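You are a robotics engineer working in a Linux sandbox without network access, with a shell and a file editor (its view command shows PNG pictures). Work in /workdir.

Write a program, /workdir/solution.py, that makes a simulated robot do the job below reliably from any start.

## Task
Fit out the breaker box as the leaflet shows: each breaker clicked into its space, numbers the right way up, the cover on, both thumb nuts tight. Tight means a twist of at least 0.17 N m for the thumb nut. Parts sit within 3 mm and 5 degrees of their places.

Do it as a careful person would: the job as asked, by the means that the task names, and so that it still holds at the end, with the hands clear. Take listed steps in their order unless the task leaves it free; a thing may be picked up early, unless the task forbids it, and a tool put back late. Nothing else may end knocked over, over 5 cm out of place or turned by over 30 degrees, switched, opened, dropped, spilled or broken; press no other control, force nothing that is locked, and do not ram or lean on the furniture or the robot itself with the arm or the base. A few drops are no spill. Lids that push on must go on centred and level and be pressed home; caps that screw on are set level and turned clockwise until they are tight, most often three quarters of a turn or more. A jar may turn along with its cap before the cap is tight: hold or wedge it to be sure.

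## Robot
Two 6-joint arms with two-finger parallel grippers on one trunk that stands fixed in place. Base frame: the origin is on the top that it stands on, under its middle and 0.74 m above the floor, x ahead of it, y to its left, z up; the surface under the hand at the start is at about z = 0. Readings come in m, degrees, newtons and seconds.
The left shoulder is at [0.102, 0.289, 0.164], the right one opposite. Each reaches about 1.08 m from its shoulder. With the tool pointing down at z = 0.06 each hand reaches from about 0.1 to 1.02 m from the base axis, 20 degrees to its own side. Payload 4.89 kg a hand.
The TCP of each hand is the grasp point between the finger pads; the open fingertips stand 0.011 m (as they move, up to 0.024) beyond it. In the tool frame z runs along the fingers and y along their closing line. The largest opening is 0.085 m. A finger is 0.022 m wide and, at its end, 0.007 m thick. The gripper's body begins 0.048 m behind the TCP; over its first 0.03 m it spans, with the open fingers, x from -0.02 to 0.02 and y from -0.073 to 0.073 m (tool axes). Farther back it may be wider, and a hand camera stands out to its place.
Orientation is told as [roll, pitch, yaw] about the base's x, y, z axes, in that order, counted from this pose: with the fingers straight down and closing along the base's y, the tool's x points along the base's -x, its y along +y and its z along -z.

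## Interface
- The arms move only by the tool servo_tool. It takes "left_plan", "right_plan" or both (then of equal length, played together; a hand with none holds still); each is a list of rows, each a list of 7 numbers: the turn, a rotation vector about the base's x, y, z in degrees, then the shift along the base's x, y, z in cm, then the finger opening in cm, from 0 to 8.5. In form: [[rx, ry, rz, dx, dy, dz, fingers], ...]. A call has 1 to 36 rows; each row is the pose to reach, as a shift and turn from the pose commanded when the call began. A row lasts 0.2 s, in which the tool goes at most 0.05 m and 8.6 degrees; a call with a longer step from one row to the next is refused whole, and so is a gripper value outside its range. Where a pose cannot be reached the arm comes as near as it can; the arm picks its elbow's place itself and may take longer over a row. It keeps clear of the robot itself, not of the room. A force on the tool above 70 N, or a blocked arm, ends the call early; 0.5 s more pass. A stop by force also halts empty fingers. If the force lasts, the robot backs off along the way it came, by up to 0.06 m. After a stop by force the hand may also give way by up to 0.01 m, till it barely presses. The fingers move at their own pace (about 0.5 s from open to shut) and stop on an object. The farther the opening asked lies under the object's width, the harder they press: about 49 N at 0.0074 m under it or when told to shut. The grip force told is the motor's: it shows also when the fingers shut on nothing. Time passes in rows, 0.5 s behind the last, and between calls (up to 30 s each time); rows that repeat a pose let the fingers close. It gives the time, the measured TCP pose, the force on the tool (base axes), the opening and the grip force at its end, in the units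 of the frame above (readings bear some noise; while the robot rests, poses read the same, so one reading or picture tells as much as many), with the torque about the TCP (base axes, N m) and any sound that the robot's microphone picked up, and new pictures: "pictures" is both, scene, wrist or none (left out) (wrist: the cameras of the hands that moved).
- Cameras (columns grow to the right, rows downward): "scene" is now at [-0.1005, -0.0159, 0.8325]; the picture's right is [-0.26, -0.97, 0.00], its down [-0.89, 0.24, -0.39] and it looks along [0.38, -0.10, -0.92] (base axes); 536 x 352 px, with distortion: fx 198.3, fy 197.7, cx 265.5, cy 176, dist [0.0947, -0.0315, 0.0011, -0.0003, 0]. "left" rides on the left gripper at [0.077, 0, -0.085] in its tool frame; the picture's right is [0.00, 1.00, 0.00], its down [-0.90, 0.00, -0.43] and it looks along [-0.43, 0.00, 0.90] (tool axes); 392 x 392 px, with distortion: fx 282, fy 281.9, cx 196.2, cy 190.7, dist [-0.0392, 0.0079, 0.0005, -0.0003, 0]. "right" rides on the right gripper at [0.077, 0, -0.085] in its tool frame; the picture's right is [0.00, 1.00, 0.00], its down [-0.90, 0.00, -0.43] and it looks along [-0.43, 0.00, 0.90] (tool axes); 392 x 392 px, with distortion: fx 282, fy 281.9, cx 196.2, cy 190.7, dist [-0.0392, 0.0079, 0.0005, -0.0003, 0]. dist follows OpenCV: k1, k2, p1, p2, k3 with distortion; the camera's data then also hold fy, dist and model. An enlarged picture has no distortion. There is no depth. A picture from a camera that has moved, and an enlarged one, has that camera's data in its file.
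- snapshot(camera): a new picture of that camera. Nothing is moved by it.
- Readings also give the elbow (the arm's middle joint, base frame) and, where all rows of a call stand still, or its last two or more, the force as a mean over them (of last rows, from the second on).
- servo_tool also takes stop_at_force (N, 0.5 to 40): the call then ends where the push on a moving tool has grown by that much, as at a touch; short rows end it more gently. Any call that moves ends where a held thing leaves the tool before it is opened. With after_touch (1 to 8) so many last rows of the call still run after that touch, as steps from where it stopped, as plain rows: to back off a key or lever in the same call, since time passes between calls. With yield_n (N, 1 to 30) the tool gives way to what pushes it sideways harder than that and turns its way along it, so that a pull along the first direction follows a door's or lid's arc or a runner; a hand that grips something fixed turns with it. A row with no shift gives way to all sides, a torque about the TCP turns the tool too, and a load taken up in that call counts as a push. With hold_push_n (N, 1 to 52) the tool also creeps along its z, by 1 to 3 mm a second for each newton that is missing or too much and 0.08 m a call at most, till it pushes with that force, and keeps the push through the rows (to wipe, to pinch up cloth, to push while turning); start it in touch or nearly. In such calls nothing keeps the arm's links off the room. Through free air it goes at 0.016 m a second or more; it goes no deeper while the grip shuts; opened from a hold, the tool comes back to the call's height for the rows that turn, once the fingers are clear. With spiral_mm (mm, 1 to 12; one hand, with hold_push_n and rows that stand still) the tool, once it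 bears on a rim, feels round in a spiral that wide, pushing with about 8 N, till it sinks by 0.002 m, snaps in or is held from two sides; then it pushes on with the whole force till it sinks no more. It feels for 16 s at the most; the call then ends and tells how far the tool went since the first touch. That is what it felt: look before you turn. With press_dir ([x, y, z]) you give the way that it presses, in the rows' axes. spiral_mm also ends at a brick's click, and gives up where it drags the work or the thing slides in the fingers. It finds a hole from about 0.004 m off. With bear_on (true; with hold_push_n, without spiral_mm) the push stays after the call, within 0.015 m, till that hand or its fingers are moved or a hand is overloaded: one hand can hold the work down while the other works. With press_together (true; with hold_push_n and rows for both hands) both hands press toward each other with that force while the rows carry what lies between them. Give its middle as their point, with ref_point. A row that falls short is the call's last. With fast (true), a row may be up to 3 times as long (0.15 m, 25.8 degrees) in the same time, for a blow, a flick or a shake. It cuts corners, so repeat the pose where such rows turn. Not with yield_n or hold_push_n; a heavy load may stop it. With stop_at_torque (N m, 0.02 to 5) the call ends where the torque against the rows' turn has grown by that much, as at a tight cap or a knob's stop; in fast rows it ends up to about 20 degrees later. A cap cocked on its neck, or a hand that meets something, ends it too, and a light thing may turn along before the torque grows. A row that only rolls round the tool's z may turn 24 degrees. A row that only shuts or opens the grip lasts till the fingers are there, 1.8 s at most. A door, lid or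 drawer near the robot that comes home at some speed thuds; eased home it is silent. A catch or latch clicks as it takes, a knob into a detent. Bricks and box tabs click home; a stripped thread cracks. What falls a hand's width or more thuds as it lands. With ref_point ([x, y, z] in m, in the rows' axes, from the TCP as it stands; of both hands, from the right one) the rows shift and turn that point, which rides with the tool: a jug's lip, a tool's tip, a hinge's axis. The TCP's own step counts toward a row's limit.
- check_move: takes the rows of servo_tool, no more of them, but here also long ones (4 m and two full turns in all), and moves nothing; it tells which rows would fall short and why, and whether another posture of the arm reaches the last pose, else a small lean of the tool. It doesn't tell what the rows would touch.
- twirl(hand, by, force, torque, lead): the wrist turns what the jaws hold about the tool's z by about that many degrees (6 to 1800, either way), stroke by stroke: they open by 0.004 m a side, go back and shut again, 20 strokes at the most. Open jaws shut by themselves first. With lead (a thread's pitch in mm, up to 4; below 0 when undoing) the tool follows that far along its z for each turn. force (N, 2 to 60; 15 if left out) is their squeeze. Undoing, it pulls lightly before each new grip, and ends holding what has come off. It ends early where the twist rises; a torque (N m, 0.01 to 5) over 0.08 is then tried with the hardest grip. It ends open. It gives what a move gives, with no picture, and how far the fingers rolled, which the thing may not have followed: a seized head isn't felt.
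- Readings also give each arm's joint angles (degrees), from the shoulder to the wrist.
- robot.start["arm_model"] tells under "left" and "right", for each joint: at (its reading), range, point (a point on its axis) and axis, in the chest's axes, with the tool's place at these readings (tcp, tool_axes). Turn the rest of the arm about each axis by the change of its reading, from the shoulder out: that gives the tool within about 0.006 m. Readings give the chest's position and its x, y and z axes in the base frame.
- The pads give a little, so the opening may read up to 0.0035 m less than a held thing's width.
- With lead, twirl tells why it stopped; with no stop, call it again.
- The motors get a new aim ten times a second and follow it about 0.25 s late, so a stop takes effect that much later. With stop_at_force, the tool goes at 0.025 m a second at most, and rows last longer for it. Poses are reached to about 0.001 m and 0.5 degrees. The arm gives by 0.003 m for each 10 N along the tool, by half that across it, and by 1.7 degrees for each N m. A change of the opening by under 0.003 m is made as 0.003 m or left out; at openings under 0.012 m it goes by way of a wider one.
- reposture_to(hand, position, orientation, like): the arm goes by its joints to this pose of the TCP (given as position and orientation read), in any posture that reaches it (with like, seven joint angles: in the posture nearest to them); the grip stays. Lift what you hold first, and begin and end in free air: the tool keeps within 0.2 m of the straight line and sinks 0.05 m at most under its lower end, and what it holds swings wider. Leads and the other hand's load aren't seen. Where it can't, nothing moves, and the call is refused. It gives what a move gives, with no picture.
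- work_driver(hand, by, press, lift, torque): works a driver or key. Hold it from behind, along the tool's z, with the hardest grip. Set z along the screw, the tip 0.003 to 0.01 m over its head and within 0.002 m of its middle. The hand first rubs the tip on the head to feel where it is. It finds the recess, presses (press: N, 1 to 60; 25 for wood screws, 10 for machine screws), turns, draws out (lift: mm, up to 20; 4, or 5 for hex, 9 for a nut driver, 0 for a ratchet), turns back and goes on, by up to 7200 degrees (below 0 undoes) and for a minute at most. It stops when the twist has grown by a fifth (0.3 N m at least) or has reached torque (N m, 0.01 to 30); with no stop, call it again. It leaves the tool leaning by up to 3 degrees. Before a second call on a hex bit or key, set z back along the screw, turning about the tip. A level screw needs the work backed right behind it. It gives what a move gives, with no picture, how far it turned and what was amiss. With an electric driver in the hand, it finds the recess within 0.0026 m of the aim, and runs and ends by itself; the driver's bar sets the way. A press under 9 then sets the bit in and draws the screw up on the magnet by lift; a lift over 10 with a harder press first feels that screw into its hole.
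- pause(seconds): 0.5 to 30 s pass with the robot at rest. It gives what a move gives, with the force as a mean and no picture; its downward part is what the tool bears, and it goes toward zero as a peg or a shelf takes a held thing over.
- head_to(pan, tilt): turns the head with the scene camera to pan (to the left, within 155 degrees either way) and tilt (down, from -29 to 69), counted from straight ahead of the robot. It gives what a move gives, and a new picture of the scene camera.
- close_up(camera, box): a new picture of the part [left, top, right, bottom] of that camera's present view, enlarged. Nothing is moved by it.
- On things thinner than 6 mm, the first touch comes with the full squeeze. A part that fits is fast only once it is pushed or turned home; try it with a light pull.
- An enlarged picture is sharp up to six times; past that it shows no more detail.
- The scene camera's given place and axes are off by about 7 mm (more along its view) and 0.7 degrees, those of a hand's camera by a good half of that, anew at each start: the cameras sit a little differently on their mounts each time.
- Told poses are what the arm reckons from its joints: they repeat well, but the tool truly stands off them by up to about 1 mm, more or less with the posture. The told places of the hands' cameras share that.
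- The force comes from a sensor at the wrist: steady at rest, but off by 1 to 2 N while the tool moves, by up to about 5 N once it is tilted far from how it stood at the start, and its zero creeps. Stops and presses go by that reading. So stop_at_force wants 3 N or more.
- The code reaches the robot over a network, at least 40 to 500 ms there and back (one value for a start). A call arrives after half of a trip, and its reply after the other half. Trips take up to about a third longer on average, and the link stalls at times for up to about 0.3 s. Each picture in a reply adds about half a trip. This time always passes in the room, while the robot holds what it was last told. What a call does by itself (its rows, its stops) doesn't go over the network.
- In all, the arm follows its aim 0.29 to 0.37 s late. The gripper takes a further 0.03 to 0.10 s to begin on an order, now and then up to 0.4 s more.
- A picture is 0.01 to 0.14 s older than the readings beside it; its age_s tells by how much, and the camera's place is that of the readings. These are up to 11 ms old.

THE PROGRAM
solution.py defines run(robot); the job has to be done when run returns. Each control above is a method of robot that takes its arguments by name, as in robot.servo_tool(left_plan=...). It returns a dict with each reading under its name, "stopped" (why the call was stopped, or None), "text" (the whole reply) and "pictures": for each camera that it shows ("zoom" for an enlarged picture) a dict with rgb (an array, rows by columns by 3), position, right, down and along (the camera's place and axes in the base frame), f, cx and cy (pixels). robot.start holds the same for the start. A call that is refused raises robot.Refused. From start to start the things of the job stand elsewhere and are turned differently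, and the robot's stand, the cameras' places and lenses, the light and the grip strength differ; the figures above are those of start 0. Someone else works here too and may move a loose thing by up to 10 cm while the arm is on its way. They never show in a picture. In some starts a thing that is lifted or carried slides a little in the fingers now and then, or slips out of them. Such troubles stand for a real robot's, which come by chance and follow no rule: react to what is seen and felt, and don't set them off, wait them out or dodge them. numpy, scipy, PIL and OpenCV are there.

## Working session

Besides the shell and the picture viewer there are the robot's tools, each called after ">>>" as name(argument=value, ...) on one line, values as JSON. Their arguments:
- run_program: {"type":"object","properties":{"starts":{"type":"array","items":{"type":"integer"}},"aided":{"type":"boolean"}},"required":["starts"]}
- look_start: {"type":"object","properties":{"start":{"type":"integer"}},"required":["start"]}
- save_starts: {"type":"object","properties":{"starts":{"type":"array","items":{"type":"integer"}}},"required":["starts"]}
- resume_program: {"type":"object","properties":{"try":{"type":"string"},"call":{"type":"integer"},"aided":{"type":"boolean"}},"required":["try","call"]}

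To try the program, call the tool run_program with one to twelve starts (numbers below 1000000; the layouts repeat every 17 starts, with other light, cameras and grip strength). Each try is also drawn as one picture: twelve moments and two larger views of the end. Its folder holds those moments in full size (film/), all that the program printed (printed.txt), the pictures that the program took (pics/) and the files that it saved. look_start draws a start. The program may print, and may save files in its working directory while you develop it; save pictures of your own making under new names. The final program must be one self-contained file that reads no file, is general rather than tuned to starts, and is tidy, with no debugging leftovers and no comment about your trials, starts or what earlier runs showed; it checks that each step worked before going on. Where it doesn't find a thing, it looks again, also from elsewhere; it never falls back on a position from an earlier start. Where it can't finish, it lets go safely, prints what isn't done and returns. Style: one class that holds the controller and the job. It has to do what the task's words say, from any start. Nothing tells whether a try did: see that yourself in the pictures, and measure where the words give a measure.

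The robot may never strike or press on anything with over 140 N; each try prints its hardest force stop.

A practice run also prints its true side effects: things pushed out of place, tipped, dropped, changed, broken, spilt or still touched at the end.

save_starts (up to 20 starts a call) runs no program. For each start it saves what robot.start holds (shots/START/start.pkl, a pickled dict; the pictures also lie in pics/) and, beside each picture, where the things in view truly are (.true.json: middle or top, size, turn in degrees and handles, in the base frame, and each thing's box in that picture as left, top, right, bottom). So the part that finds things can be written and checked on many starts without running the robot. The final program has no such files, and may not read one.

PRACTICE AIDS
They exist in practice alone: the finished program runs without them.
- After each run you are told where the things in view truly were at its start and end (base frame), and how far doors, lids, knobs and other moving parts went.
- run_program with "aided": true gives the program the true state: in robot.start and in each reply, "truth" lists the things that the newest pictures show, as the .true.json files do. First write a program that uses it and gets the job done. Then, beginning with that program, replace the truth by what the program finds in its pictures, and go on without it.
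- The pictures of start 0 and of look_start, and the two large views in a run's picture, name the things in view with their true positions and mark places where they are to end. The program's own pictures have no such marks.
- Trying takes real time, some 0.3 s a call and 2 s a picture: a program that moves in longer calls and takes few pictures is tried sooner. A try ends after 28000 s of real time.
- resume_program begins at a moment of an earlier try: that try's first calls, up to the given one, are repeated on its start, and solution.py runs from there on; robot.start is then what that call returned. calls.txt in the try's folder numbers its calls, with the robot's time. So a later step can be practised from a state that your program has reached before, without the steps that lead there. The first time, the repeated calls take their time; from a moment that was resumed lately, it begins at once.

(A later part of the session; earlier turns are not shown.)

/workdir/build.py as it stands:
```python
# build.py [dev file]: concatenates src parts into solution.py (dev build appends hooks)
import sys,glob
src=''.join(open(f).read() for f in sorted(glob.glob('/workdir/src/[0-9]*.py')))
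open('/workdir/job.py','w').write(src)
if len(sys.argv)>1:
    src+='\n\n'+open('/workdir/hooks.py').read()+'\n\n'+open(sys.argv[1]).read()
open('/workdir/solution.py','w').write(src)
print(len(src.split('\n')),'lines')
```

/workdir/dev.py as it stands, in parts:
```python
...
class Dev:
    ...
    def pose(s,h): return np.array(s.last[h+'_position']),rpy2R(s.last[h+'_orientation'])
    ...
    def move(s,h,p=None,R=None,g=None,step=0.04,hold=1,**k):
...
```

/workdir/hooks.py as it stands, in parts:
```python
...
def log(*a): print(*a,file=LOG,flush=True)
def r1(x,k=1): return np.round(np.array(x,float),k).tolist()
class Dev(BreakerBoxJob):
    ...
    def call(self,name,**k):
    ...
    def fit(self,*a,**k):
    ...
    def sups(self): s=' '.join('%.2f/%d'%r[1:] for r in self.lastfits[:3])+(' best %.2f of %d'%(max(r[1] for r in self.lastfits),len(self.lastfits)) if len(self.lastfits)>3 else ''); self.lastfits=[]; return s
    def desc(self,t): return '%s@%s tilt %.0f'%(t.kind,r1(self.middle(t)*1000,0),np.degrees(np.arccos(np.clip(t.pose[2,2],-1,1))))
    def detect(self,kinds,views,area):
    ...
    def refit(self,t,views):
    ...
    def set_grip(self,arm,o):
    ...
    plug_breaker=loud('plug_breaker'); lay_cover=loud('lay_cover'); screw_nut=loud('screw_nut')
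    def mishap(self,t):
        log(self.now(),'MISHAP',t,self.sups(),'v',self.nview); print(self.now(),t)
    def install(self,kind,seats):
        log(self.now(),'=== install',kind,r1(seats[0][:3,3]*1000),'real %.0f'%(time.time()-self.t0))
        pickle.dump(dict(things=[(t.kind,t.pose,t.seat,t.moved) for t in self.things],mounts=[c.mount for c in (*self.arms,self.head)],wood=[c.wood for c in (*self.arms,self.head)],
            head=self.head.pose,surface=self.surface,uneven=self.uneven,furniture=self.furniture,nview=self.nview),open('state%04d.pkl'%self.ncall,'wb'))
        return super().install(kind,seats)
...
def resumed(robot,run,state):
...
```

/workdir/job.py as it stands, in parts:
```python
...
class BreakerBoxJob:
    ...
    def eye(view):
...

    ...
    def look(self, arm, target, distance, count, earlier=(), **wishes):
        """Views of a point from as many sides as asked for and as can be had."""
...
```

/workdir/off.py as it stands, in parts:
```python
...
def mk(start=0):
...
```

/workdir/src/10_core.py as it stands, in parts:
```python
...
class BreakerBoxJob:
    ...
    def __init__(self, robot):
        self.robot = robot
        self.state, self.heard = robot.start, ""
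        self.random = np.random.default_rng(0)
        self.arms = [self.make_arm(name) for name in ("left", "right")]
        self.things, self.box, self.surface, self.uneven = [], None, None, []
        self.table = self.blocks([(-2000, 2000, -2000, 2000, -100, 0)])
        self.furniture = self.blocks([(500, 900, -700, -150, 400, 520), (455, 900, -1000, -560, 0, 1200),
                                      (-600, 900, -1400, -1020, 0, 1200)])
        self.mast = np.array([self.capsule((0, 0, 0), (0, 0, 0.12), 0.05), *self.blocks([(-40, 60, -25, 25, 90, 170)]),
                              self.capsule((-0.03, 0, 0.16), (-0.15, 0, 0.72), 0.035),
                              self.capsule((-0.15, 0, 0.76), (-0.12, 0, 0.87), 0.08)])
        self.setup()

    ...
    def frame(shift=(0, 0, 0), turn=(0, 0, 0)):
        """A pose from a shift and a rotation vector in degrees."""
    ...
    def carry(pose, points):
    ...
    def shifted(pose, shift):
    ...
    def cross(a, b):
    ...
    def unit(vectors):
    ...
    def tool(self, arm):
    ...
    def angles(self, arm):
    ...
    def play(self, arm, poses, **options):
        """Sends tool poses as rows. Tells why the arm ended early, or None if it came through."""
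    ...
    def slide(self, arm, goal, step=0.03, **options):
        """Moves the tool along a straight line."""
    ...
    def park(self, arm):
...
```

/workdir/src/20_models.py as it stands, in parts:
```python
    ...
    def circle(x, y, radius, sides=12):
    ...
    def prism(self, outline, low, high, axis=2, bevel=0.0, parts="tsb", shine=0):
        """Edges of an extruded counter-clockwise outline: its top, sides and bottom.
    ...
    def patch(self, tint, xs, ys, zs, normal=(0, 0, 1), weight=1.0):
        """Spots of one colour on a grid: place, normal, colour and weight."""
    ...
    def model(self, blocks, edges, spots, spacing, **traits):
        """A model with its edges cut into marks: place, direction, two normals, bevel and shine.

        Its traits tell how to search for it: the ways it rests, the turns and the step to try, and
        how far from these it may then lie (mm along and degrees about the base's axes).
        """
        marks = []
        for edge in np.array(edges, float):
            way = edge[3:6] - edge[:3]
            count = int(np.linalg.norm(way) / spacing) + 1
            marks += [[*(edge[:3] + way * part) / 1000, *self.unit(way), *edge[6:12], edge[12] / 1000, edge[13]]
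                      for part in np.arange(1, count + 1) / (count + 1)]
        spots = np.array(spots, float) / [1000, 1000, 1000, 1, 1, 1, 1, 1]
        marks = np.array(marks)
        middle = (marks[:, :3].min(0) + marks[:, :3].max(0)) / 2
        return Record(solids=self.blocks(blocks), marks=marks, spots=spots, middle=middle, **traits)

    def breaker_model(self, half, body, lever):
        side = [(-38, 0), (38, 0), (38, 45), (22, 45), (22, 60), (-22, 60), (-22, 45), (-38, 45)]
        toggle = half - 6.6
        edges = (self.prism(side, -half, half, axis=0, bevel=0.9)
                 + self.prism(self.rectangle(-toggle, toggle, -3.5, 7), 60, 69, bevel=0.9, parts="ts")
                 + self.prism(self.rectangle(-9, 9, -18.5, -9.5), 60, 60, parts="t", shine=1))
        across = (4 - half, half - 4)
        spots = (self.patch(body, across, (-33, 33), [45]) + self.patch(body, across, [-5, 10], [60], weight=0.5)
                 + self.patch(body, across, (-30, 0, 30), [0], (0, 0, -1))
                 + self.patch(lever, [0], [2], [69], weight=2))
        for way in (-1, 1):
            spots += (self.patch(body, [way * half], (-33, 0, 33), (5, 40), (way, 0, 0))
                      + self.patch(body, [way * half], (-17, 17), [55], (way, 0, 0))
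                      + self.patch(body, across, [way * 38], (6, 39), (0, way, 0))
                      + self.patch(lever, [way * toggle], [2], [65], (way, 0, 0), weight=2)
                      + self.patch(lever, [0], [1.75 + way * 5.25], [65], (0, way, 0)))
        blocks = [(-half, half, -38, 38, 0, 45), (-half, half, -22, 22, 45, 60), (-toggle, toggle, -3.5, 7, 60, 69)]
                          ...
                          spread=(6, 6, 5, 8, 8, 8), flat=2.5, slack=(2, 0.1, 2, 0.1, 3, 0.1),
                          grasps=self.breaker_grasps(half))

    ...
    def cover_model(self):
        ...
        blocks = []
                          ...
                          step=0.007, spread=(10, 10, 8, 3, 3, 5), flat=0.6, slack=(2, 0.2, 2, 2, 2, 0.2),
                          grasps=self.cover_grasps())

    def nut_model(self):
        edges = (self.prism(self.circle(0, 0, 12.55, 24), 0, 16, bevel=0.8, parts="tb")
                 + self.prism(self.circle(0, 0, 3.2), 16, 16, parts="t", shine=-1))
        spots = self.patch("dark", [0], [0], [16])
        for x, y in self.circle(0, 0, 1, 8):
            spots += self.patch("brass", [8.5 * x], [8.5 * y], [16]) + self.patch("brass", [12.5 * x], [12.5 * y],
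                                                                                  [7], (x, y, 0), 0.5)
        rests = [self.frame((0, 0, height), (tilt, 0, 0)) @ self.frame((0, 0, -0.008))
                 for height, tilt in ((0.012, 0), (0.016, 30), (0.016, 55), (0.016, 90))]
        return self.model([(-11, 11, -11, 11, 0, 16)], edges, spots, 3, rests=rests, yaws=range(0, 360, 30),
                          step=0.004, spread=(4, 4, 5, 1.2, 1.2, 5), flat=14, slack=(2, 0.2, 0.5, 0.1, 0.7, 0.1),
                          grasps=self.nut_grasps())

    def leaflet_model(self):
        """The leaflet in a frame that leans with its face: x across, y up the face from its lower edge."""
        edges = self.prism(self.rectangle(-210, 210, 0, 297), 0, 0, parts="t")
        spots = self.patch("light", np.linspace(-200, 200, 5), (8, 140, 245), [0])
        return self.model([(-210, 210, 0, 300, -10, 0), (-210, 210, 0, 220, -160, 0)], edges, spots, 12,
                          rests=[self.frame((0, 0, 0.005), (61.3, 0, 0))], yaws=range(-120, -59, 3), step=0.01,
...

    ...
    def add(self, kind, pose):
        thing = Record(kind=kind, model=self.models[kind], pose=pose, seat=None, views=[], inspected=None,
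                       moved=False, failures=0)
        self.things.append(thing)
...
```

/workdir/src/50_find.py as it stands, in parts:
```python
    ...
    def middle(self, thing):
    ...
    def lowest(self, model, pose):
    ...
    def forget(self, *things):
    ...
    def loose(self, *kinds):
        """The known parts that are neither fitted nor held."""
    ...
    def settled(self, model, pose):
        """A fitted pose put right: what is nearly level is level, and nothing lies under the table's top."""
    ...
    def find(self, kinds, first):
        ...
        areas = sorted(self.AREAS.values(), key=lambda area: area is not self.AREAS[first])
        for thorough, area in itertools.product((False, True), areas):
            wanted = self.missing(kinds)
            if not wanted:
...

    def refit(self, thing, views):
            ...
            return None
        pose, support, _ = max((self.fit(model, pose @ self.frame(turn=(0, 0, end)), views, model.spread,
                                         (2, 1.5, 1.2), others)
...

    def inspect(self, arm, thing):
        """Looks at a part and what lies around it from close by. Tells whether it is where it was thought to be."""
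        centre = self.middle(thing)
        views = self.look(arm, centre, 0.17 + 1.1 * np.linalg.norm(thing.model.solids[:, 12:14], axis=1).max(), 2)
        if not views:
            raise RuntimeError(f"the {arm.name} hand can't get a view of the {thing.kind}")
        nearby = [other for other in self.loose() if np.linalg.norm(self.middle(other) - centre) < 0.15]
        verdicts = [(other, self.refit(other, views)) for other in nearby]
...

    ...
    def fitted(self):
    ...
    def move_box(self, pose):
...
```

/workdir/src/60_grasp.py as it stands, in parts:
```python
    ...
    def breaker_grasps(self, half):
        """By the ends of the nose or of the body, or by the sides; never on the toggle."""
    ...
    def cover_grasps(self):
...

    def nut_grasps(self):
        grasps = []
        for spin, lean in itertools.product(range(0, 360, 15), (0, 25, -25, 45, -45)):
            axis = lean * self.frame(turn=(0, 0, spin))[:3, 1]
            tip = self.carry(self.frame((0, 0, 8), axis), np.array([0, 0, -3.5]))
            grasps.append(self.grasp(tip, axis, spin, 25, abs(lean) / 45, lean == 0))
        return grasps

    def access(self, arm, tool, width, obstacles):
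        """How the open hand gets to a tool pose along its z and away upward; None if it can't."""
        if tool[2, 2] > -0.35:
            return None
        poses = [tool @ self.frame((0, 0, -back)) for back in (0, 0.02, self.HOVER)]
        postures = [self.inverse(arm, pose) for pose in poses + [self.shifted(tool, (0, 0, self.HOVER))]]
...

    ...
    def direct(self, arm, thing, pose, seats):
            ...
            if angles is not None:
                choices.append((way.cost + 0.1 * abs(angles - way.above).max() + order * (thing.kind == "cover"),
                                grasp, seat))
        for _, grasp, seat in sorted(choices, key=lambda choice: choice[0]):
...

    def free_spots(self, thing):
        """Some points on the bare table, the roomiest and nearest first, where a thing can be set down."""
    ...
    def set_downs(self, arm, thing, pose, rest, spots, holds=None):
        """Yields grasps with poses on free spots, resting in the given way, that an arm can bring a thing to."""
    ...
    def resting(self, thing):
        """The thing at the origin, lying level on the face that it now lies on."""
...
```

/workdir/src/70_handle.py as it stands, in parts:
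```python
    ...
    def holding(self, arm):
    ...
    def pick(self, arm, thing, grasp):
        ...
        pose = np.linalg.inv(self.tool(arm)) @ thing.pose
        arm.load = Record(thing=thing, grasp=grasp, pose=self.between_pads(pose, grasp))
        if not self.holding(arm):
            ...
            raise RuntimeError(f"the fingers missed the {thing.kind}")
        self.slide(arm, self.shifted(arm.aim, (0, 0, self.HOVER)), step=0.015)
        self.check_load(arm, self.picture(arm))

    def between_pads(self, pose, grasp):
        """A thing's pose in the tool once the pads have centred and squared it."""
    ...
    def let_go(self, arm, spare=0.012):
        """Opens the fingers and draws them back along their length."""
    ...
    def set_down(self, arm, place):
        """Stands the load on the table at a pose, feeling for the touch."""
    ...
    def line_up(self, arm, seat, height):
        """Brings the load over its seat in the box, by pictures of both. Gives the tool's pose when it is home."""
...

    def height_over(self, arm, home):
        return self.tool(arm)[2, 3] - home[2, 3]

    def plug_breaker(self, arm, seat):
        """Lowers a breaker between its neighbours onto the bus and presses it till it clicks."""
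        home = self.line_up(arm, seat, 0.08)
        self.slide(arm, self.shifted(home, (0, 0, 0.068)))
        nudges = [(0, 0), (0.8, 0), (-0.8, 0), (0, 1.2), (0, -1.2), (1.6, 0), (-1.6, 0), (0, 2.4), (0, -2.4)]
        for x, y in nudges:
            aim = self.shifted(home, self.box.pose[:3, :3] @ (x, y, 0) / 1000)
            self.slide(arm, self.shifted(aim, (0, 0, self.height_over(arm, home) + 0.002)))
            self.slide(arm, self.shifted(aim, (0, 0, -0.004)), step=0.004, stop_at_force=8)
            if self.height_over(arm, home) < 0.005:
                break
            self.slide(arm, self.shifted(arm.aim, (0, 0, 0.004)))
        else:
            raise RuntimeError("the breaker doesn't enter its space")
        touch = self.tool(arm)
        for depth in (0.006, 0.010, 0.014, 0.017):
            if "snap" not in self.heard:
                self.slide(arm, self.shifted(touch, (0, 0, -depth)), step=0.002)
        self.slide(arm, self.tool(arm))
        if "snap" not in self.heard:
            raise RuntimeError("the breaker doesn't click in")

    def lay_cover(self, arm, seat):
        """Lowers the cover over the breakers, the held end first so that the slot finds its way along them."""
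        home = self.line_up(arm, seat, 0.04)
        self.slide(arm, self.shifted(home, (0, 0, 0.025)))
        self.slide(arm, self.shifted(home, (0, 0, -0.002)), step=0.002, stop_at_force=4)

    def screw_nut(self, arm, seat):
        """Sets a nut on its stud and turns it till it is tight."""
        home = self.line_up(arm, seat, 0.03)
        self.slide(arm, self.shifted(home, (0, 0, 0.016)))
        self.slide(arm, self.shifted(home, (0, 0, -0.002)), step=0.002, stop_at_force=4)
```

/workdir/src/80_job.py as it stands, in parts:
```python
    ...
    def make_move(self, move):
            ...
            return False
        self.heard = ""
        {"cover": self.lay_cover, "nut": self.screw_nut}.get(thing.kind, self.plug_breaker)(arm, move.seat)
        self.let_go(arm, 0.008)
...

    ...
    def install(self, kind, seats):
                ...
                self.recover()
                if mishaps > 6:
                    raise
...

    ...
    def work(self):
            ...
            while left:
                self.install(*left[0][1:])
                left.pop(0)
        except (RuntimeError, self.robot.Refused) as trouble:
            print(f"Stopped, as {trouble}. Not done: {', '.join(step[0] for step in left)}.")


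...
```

```bash
cd /workdir && python - <<'E'
s=open('src/20_models.py').read()
old=s[s.index("    def nut_model(self):"):s.index("    def leaflet_model")]
new='''    def nut_model(self):
        """A knurled disc on a narrower collar; it rests upright, aslant on the collar, on its side or on its top."""
        edges = (self.prism(self.circle(0, 0, 12.25, 24), 6, 16, bevel=0.5, parts="tb")
                 + self.prism(self.circle(0, 0, 7.5, 16), 0, 6, parts="b")
                 + self.prism(self.circle(0, 0, 3.1), 0, 16, parts="tb", shine=-1))
        spots = self.patch("dark", [0], [0], [16]) + self.patch("dark", [0], [0], [0], (0, 0, -1))
        for x, y in self.circle(0, 0, 1, 8):
            spots += (self.patch("brass", [8.5 * x], [8.5 * y], [16])
                      + self.patch("brass", [9.5 * x], [9.5 * y], [6], (0, 0, -1))
                      + self.patch("brass", [12.2 * x], [12.2 * y], [11], (x, y, 0), 0.5))
        blocks = [(-12, 12, -5, 5, 6, 16), (-5, 5, -12, 12, 6, 16), (-9, 9, -9, 9, 6, 16), (-6, 6, -6, 6, 0, 6)]
        rests = [self.frame((0, 0, height), (tilt, 0, 0)) @ self.frame((0, 0, -0.008))
                 for height, tilt in ((0.012, 0), (0.015, 50), (0.016, 90), (0.012, 180))]
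        return self.model(blocks, edges, spots, 3, rests=rests, yaws=range(0, 360, 20), step=0.004,
                          spread=(4, 4, 5, 1.2, 1.2, 5), flat=14, slack=(2, 0.2, 0.5, 0.1, 0.7, 0.1),
                          twin=self.frame((0, 0, 0.022), (180, 0, 0)), grasps=self.nut_grasps())

'''
s=s.replace(old,new)
s=s.replace("""                          grasps=self.breaker_grasps(half))""","""                          twin=self.frame(turn=(0, 0, 180)), grasps=self.breaker_grasps(half))""")
s=s.replace("""                          grasps=self.cover_grasps())""","""                          twin=np.eye(4), grasps=self.cover_grasps())""")
s=s.replace('''        how far from these it may then lie (mm along and degrees about the base's axes).
''','''        how far from these it may then lie (mm along and degrees about the base's axes). `slack` is
        the same for a part in the fingers, and `twin` leads to the pose that looks nearly alike.
''')
s=s.replace("seat=None, views=[], inspected=None,\n                       moved=False, failures=0)","seat=None, inspected=None, moved=False,\n                       failures=0)")
open('src/20_models.py','w').write(s)

s=open('src/50_find.py').read()
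old=s[s.index("        pose, support, _ = max((self.fit(model, pose @ self.frame(turn=(0, 0, end))"):s.index("    def inspect")]
new='''        pose, support, _ = max((self.fit(model, guess, views, model.spread, (2, 1.5, 1.2), others)
                                for guess in (pose, pose @ model.twin)), key=lambda result: result[1])
        if support < 0.55:
            return False
        thing.pose = self.settled(model, pose)
        return True

    def close_views(self, arm, thing):
        size = np.linalg.norm(thing.model.solids[:, 12:14], axis=1).max()
        views = self.look(arm, self.middle(thing), 0.17 + 1.1 * size, 2)
        if not views:
            raise RuntimeError(f"the {arm.name} hand can't get a view of the {thing.kind}")
        return views

'''
s=s.replace(old,new)
old=s[s.index("        centre = self.middle(thing)\n        views = self.look(arm, centre, 0.17"):s.index("        nearby = [other")]
s=s.replace(old,"        centre, views = self.middle(thing), self.close_views(arm, thing)\n")
open('src/50_find.py','w').write(s)

s=open('src/60_grasp.py').read()
old=s[s.index("    def nut_grasps(self):"):s.index("    def access(")]
new='''    def nut_grasps(self):
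        """Across the knurl: from above, or aslant with a corner of the pads so that they stay off the table."""
        grasps = []
        for spin in range(0, 360, 15):
            grasps.append(self.grasp((0, 0, 4.5), (0, 0, 0), spin, 25, 0, True))
            spun = self.frame(turn=(0, 0, spin))
            for lean, aside in itertools.product(range(-165, 181, 15), (-7.5, 0, 7.5)):
                axis = lean * spun[:3, 1]
                tip = self.carry(self.frame((0, 0, 11), axis) @ spun, np.array([aside, 0, -2.5]))
                grasps.append(self.grasp(tip, axis, spin, 25, 0.3 + abs(aside) / 30))
        return grasps

'''
s=s.replace(old,new)
s=s.replace('''                choices.append((way.cost + 0.1 * abs(angles - way.above).max() + order * (thing.kind == "cover"),
                                grasp, seat))''','''                wish = {"cover": order, "nut": abs(angles[5])}.get(thing.kind, 0)
                choices.append((way.cost + 0.1 * abs(angles - way.above).max() + wish, grasp, seat))''')
open('src/60_grasp.py','w').write(s)

s=open('src/70_handle.py').read()
old=s[s.index("    def height_over"):]
new='''    def height_over(self, arm, home):
        return self.tool(arm)[2, 3] - home[2, 3]

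    def nudges(self):
        """Small shifts along and across the box to try, in turn, when a part lands on an edge."""
        steps = [(0, 0), (0.8, 0), (-0.8, 0), (0, 1.2), (0, -1.2), (1.6, 0), (-1.6, 0), (0, 2.4), (0, -2.4)]
        return [self.box.pose[:3, :2] @ step / 1000 for step in steps]

    def feel_down(self, arm, goal, clear, force):
        """Moves to a height over a pose, then down till the load touches. Gives the height that is left."""
        self.slide(arm, self.shifted(goal, (0, 0, clear)))
        self.slide(arm, self.shifted(goal, (0, 0, -0.003)), step=0.003, stop_at_force=force)
        return self.height_over(arm, goal)

    def ease_up(self, arm):
        self.slide(arm, self.shifted(arm.aim, (0, 0, 0.004)))

    def plug_breaker(self, arm, seat):
        """Lowers a breaker between its neighbours onto the bus and presses it. Tells whether it has clicked."""
        home, clear = self.line_up(arm, seat, 0.08), 0.068
        for nudge in self.nudges():
            clear = self.feel_down(arm, self.shifted(home, nudge), clear, 8) + 0.004
            if clear < 0.009:
                break
            self.ease_up(arm)
        else:
            return False
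        touch = self.tool(arm)
        for depth in (0.006, 0.010, 0.014, 0.017):
            if "snap" not in self.heard:
                self.slide(arm, self.shifted(touch, (0, 0, -depth)), step=0.002)
        self.slide(arm, self.tool(arm))
        return "snap" in self.heard

    def lay_cover(self, arm, seat):
        """Lowers the cover, the held end first so that the slot finds its way along the breakers."""
        home, clear = self.line_up(arm, seat, 0.04), 0.022
        tab = self.carry(home @ arm.load.pose, arm.load.grasp.pose[:3, 3] * [1, 0, 0])
        hinge = self.unit(self.cross(self.box.pose[:3, 3] - tab, np.array([0, 0, 1.0])))
        slanted = self.frame(tab, 2 * hinge) @ self.shifted(home, -tab)
        for nudge in self.nudges():
            if self.feel_down(arm, self.shifted(slanted, nudge), clear, 4) < 0.003:
                self.slide(arm, self.shifted(home, nudge), stop_at_force=6)
                return True
            self.slide(arm, self.shifted(arm.aim, (0, 0, clear - self.height_over(arm, slanted))))
        return False

    def screw_nut(self, arm, seat):
        """Sets a nut on its stud, where it sinks deeper than with its rim on the tip, and turns it till it is tight."""
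        home = self.line_up(arm, seat, 0.03)
        on_tip = self.feel_down(arm, home @ self.frame((0, 0.0055, 0)), 0.014, 4)
        self.ease_up(arm)
        if self.feel_down(arm, home, on_tip + 0.004, 4) > on_tip - 0.0014:
            self.play(arm, [arm.aim] * 3, hold_push_n=6, spiral_mm=4)
            arm.aim = self.tool(arm)
        if not 0.002 < self.height_over(arm, home) < on_tip - 0.0014:
            return False
        rolled, stop = 0, None
        while not stop and rolled < 3000:
            reply = self.call("twirl", hand=arm.name, by=720, force=15, torque=self.NUT_TORQUE, lead=1)
            rolled, stop = rolled + max(100, reply["fingers rolled"]), reply["stopped"]
        arm.aim = self.tool(arm)
        if "torque asked" not in (stop or ""):
            self.let_go(arm)
            raise RuntimeError("the nut doesn't get tight")
        return True
'''
s=s.replace(old,new)
s=s.replace('''        arm.load = Record(thing=thing, grasp=grasp, pose=self.between_pads(pose, grasp))''','''        arm.load = Record(thing=thing, grasp=grasp, pose=self.between_pads(pose, grasp), origin=thing.pose)''')
s=s.replace('''        self.slide(arm, self.shifted(arm.aim, (0, 0, self.HOVER)), step=0.015)
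        self.check_load''','''        above = self.shifted(arm.aim, (0, 0, self.HOVER))
        if self.slide(arm, self.shifted(arm.aim, (0, 0, 0.015)), step=0.004, stop_at_force=14) and self.holding(arm):
            self.let_go(arm)
            raise RuntimeError(f"the {thing.kind} is stuck")
        self.slide(arm, above, step=0.015)
        self.check_load''')
open('src/70_handle.py','w').write(s)

s=open('src/10_core.py').read()
s=s.replace("    TINTS =","    NUT_TORQUE = 0.26\n    TINTS =")
open('src/10_core.py','w').write(s)

s=open('src/80_job.py').read()
old=s[s.index("        self.heard = \"\"\n        {\"cover\""):s.index("    def install")]
new='''        fit_in = {"cover": self.lay_cover, "nut": self.screw_nut}.get(thing.kind, self.plug_breaker)
        for _ in range(3):
            self.heard = ""
            if fit_in(arm, move.seat):
                self.let_go(arm, 0.012 if thing.kind == "nut" else 0.008)
                return self.confirm(arm, thing, move.seat)
            self.raise_load(arm)
        raise RuntimeError(f"the {thing.kind} doesn't go into its place")

    def raise_load(self, arm):
        """Draws the load straight up till it is higher than the box and all in it."""
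        if not self.holding(arm):
            raise RuntimeError(f"the {arm.load.thing.kind} has slipped out")
        bottom = self.lowest(arm.load.thing.model, arm.aim @ arm.load.pose)
        self.slide(arm, self.shifted(arm.aim, (0, 0, max(0.0, 0.092 - bottom))), step=0.01)

    def confirm(self, arm, thing, seat):
        """Books a part as fitted. A breaker has clicked; the cover and the nuts must be seen to be down."""
        thing.pose = self.box.pose @ seat
        if thing.kind not in self.BREAKERS:
            if not self.refit(thing, self.close_views(arm, thing)):
                raise RuntimeError(f"the {thing.kind} isn't where it was put")
            points = thing.model.marks[:, :3]
            if (self.carry(thing.pose, points) - self.carry(self.box.pose @ seat, points))[:, 2].max() > 0.003:
                raise RuntimeError(f"the {thing.kind} isn't right down")
        thing.seat = seat
        self.move_box(self.box.pose)
        return True

    def put_away(self, arm):
        """Sets the load down on a free spot, or else back where it was taken from."""
        load = arm.load
        self.raise_load(arm)
        load.thing.pose = self.tool(arm) @ load.pose
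        grasp = Record(pose=np.linalg.inv(load.pose), width=load.grasp.width, cost=0)
        options = self.set_downs(arm, load.thing, load.thing.pose, self.resting(load.thing),
                                 self.free_spots(load.thing), [(grasp, Record(cost=0, hover=self.angles(arm)))])
        self.set_down(arm, load.origin if load.thing.kind == "cover" else next(options, (None, load.origin))[1])

    def recover(self):
        """After a mishap: empties the hands and draws them clear."""
        for arm in self.arms:
            arm.aim = self.tool(arm)
            if arm.load and self.holding(arm):
                try:
                    self.put_away(arm)
                except RuntimeError:
                    if self.holding(arm):
                        raise
            if arm.load:
                self.dropped = self.carry(self.tool(arm) @ arm.load.pose, arm.load.thing.model.middle)
                self.forget(arm.load.thing)
                arm.load, arm.grip = None, arm.load.grasp.width + 0.008
            if arm.aim[2, 3] < 0.15:
                self.set_grip(arm, arm.grip)
                self.slide(arm, arm.aim @ self.frame((0, 0, -self.HOVER)), step=0.02)

'''
s=s.replace(old,new)
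s=s.replace('''                self.install(*left[0][1:])
                left.pop(0)
''','''                self.install(*left[0][1:])
                left.pop(0)
            for arm in self.arms:
                self.park(arm)
''')
open('src/80_job.py','w').write(s)

s=open('src/10_core.py').read()
s=s.replace("self.things, self.box, self.surface, self.uneven = [], None, None, []","self.things, self.box, self.surface, self.uneven, self.dropped = [], None, None, [], None")
open('src/10_core.py','w').write(s)

s=open('src/50_find.py').read()
s=s.replace('''        for thorough, area in itertools.product((False, True), areas):
''','''        searches = list(itertools.product((False, True), areas))
        if self.dropped is not None:
            searches.insert(0, (True, np.repeat(self.dropped[:2], 2) + [-0.2, 0.2, -0.2, 0.2]))
            self.dropped = None
        for thorough, area in searches:
''')
open('src/50_find.py','w').write(s)
s=open('src/80_job.py').read()
s=s.replace("if mishaps > 6:","if mishaps > 6 or not self.loose(kind) and 'to be seen' in str(trouble):")
open('src/80_job.py','w').write(s)
s=open('hooks.py').read()
s=s.replace("    def mishap(self,t):","""    def confirm(self,arm,t,seat):
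        try: return super().confirm(arm,t,seat)
        finally:
            if t.kind not in self.BREAKERS: log('   confirm',t.kind,t.seat is not None,'seat',r1((self.box.pose@seat@self.frame(t.model.middle))[:3,3]*1000))
    def mishap(self,t):""")
s=s.replace("def desc(self,t): return '%s@%s tilt %.0f'%(t.kind,r1(self.middle(t)*1000,0)","def desc(self,t): return '%s@%s tilt %.0f'%(t.kind,r1(self.middle(t)*1000,1)")
open('hooks.py','w').write(s)
E
: > tmp/t_none.py; python build.py tmp/t_none.py && python -c "import job" && python - <<'E'
import sys; sys.path.insert(0,'/workdir')
from off import *
t=time.time(); j=mk(3); print(time.time()-t,len(j.models['nut'].grasps),len(j.models['nut'].marks))
E
```

```text
1570 lines
0.2229757308959961 1752 136
```

```bash
cd /workdir && cat > tmp/t_end.py <<'E'
def run(robot):
    j=resumed(robot,'012_start3',216); L,R=j.arms
    steps=list(j.steps())
    try:
        for s in steps[7:]: j.install(*s[1:])
        for a in j.arms: j.park(a)
    except Exception: log(traceback.format_exc())
E
python build.py tmp/t_end.py
```

```text
1577 lines
```

>>> resume_program(try="011_start3", call=216)

```text
start 3: the program ran to its end; ended at 888 s after 89 calls; force stops 0; side effects: none; picture: runs/016_start3/film.png
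truly, at the start (base frame, m): breaker box middle [0.264, -0.023, 0.034], turned 144.0 degrees; slotted steel cover middle [0.331, -0.344, 0.036], turned -101.0 degrees; ground-fault breaker middle [0.24, 0.171, 0.044], turned -84.0 degrees; single breaker middle [0.331, 0.348, 0.044], turned -84.0 degrees; ground-fault breaker middle [0.337, 0.291, 0.044], turned -84.0 degrees; single breaker middle [0.384, 0.172, 0.021], turned -74.0 degrees; single breaker middle [0.233, 0.232, 0.044], turned -84.0 degrees; ground-fault breaker middle [0.344, 0.234, 0.044], turned -84.0 degrees; thumb nut middle [0.211, -0.225, 0.017], turned 149.0 degrees; thumb nut middle [0.199, -0.342, 0.017], turned -32.0 degrees; leaflet middle [0.56, -0.05, 0.133], turned -90.0 degrees; cover board middle [0.302, -0.338, 0.012], turned -101.0 degrees; breaker board middle [0.286, 0.257, 0.005], turned -84.0 degrees; work light cord middle [0.819, -0.436, 0.052]
truly, at the end (base frame, m): breaker box middle [0.263, -0.023, 0.034], turned 144.0 degrees; slotted steel cover middle [0.264, -0.023, 0.07], turned 144.0 degrees; ground-fault breaker middle [0.192, 0.029, 0.046], turned 144.0 degrees; single breaker middle [0.232, -0.001, 0.046], turned 143.0 degrees; double breaker middle [0.284, -0.038, 0.046], turned 144.0 degrees; ground-fault breaker middle [0.253, -0.016, 0.046], turned 143.0 degrees; single breaker middle [0.212, 0.014, 0.046], turned 144.0 degrees; single breaker middle [0.314, -0.061, 0.046], turned 144.0 degrees; ground-fault breaker middle [0.335, -0.076, 0.046], turned 144.0 degrees; thumb nut middle [0.303, 0.031, 0.067], turned 141.0 degrees; thumb nut middle [0.223, -0.078, 0.067], turned -35.0 degrees
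```

```bash
cd /workdir && cat runs/016_start3/log.txt | cut -c1-210
```

```text
[216 408s] === install cover [0.0, 0.0, 56.0] real 4
[216 408s] plan right cover@[329.3, -343.5, 39.8] tilt 0 w3 lean 0 SEAT cpu 0.0
   refit cover@[331.1, -344.2, 37.4] tilt 0 True 0.97/730 0.97/729 0.97/729 v [1, 2] moved 3.2
   refit nut@[198.4, -342.3, 12.3] tilt 0 True 0.93/74 0.93/74 0.70/90 v [1, 2] moved 3.8
[222 424s] plan right cover@[331.1, -344.2, 37.4] tilt 0 w3 lean 0 SEAT cpu 0.0
   hover 0.98/196 v 3
   load v4 1.00/89 change [0.5, 0.4, 2.1] [-0.8, 0.2, 0.3] vs ideal [0.5, 0.4, 1.9] [-0.8, 0.1, 0.3] open 3.1
      * [230 439s] servo_tool right p [-123.6, -0.6, 124.1] F [-0.3, 0.4, -3.5] T [-0.19, -0.42, -0.03] open 3.1 []
   load v5 0.95/88 change [0.1, 0.2, 0.2] [-0.4, 0.2, 0.0] vs ideal [0.6, 0.6, 2.1] [-1.2, 0.3, 0.3] open 3.1
   box v5 0.70/209 change [-1.9, -1.6, -0.0] 0.1
      * [232 441s] servo_tool right p [-124.2, 0.3, 105.4] F [0.1, 0.5, -3.2] T [-0.23, -0.45, -0.01] open 3.1 []
      * [233 443s] servo_tool right p [-124.5, 0.0, 83.2] F [-0.1, 0.6, -2.2] T [-0.18, -0.44, 0.0] open 3.1 ["stopped in row 10 (right hand): the force on the tool changed by as much as was asked; the commande
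      * [234 444s] servo_tool right p [-123.2, -0.4, 83.6] F [-0.0, 0.4, -2.4] T [-0.13, -0.44, 0.01] open 3.1 []
   refit cover@[264.9, -23.5, 71.0] tilt 0 True 0.94/564 0.94/566 0.94/566 v [6, 7] moved 0.7
   confirm cover True seat [265.4, -23.2, 71.5]
[240 452s] === install nut [0.0, 68.0, 58.0] real 112
[240 452s] plan right nut@[198.4, -342.3, 12.3] tilt 0 w25 lean 15 to [160.0, -182.0] lean 15 up 1 cpu 1.7
   refit nut@[199.8, -341.6, 16.9] tilt 0 True 1.00/157 1.00/155 0.76/185 v [8, 9] moved 4.9
   refit nut@[213.2, -226.7, 9.5] tilt 0 None 1.00/16 v [8, 9] moved 0.0
[244 460s] plan left nut@[199.8, -341.6, 16.9] tilt 0 w25 lean 0 SEAT cpu 0.1
   refit nut@[198.7, -341.3, 17.6] tilt 0 True 0.95/148 0.95/148 0.69/180 v [10, 11] moved 1.3
   refit nut@[213.2, -226.7, 9.5] tilt 0 None 0.62/63 v [10, 11] moved 0.0
[250 483s] plan left nut@[198.7, -341.3, 17.6] tilt 0 w25 lean 0 SEAT cpu 0.2
   hover 1.00/73 v 12
   load v13 0.97/61 change [-0.4, 0.2, -0.5] [0.0, -0.2, 0.0] vs ideal [-0.5, 0.2, -0.5] [0.0, -0.3, 0.0] open 24.9
      * [258 495s] servo_tool left p [0.8, 67.9, 116.1] F [-0.5, -0.1, -0.0] T [0.06, 0.06, -0.02] open 24.9 []
   load v14 0.97/61 change [0.4, 0.0, -0.2] [-0.0, -0.1, 0.0] vs ideal [-0.1, 0.2, -0.7] [0.0, -0.4, 0.0] open 24.9
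   box v14 0.87/584 change [1.4, 1.2, -0.0] -0.02
      * [260 497s] servo_tool left p [-1.4, 63.0, 100.0] F [-0.1, -0.1, 0.1] T [0.03, 0.01, -0.01] open 24.9 []
      * [261 498s] servo_tool left p [-1.8, 62.8, 94.5] F [-0.0, -0.1, 0.8] T [0.02, 0.01, -0.02] open 24.9 ["stopped in row 4 (left hand): the force on the tool changed by as much as was asked; the commanded p
      * [262 499s] servo_tool left p [-1.9, 62.8, 98.5] F [-0.2, -0.0, -0.4] T [0.04, 0.01, -0.01] open 24.9 []
      * [263 500s] servo_tool left p [0.4, 68.5, 98.1] F [-0.2, -0.4, -0.6] T [0.01, 0.07, -0.02] open 24.9 []
      * [264 502s] servo_tool left p [0.2, 68.3, 92.3] F [-0.2, -0.1, 0.7] T [-0.01, 0.01, 0.0] open 24.9 ["stopped in row 5 (left hand): the force on the tool changed by as much as was asked; the commanded pos
      * [265 551s] twirl left p [0.6, 68.3, 90.0] F [-0.6, -0.2, -0.1] T [0.04, 0.08, -0.02] open 37.5 ['fingers rolled: 720.0', 'strokes: 6']
      * [266 600s] twirl left p [0.5, 67.9, 87.4] F [-0.4, -0.3, 0.3] T [0.01, 0.07, -0.01] open 37.5 ['fingers rolled: 720.0', 'strokes: 6']
      * [267 658s] twirl left p [0.1, 68.0, 85.7] F [0.1, -0.6, 0.2] T [-0.05, 0.04, 0.01] open 37.2 ['fingers rolled: 691.0', 'strokes: 7', 'stopped: the twist at the wrist rose to the torque asked for']
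   refit nut@[222.6, -77.9, 67.0] tilt 0 True 0.96/149 0.95/149 0.69/181 v [15, 16] moved 0.7
   confirm nut True seat [223.2, -78.1, 67.5]
[273 664s] === install nut [0.0, -68.0, 58.0] real 677
[273 664s] plan NONE ['nut@[213.2, -226.7, 9.5] tilt 0']
   refit nut@[211.4, -224.4, 16.9] tilt 0 True 0.95/147 0.95/147 0.67/179 v [17, 18] moved 7.9
[279 691s] plan right nut@[211.4, -224.4, 16.9] tilt 0 w25 lean 0 SEAT cpu 0.2
   hover 0.96/74 v 19
   load v20 0.96/57 change [0.0, 0.2, -0.3] [0.0, 0.1, 0.0] vs ideal [0.3, 0.2, -0.1] [0.0, -0.1, 0.0] open 24.1
      * [287 705s] servo_tool right p [0.6, -69.0, 116.2] F [0.1, 1.0, 0.3] T [0.11, -0.1, 0.0] open 24.1 []
   load v21 0.93/57 change [0.4, 0.1, -0.3] [0.0, 0.2, 0.0] vs ideal [0.7, 0.3, -0.4] [0.0, 0.1, 0.0] open 24.1
   box v21 0.88/610 change [0.5, -0.3, -0.0] -0.12
      * [289 707s] servo_tool right p [5.4, -69.0, 100.2] F [0.2, 0.4, 0.9] T [0.03, -0.05, 0.01] open 24.1 []
      * [290 708s] servo_tool right p [5.3, -68.7, 94.4] F [0.7, 0.5, 1.8] T [0.01, -0.1, 0.0] open 24.1 ["stopped in row 4 (right hand): the force on the tool changed by as much as was asked; the commanded pos
      * [291 709s] servo_tool right p [5.7, -68.9, 98.3] F [0.3, 0.3, 0.2] T [0.03, -0.05, -0.01] open 24.1 []
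      * [292 710s] servo_tool right p [0.2, -68.9, 98.1] F [0.7, 0.3, 0.6] T [-0.02, -0.08, -0.01] open 24.1 []
      * [293 711s] servo_tool right p [0.0, -68.8, 91.8] F [0.2, 1.0, 1.8] T [0.09, -0.06, 0.01] open 24.1 ["stopped in row 4 (right hand): the force on the tool changed by as much as was asked; the commanded p
      * [294 760s] twirl right p [-0.3, -68.4, 88.8] F [0.6, 0.5, 0.8] T [0.02, -0.11, -0.01] open 36.4 ['fingers rolled: 720.0', 'strokes: 6']
      * [295 810s] twirl right p [0.2, -67.8, 86.0] F [0.4, 0.3, 0.6] T [0.01, -0.05, 0.0] open 37.2 ['fingers rolled: 720.0', 'strokes: 6']
      * [296 860s] twirl right p [0.6, -68.0, 83.0] F [0.2, 0.9, 0.5] T [0.1, -0.08, 0.01] open 37.2 ['fingers rolled: 720.0', 'strokes: 6']
      * [297 871s] twirl right p [0.1, -68.1, 82.6] F [0.3, 0.8, 0.7] T [0.08, -0.08, 0.0] open 36.7 ['fingers rolled: 9.0', 'strokes: 2', 'stopped: the twist at the wrist rose to the torque asked for']
   refit nut@[303.6, 31.8, 65.9] tilt 0 True 0.96/145 0.97/145 0.69/177 v [22, 23] moved 1.6
   confirm nut True seat [303.9, 31.8, 67.5]
```

```bash
cd /workdir && python build.py tmp/t_none.py
```

```text
1570 lines
```

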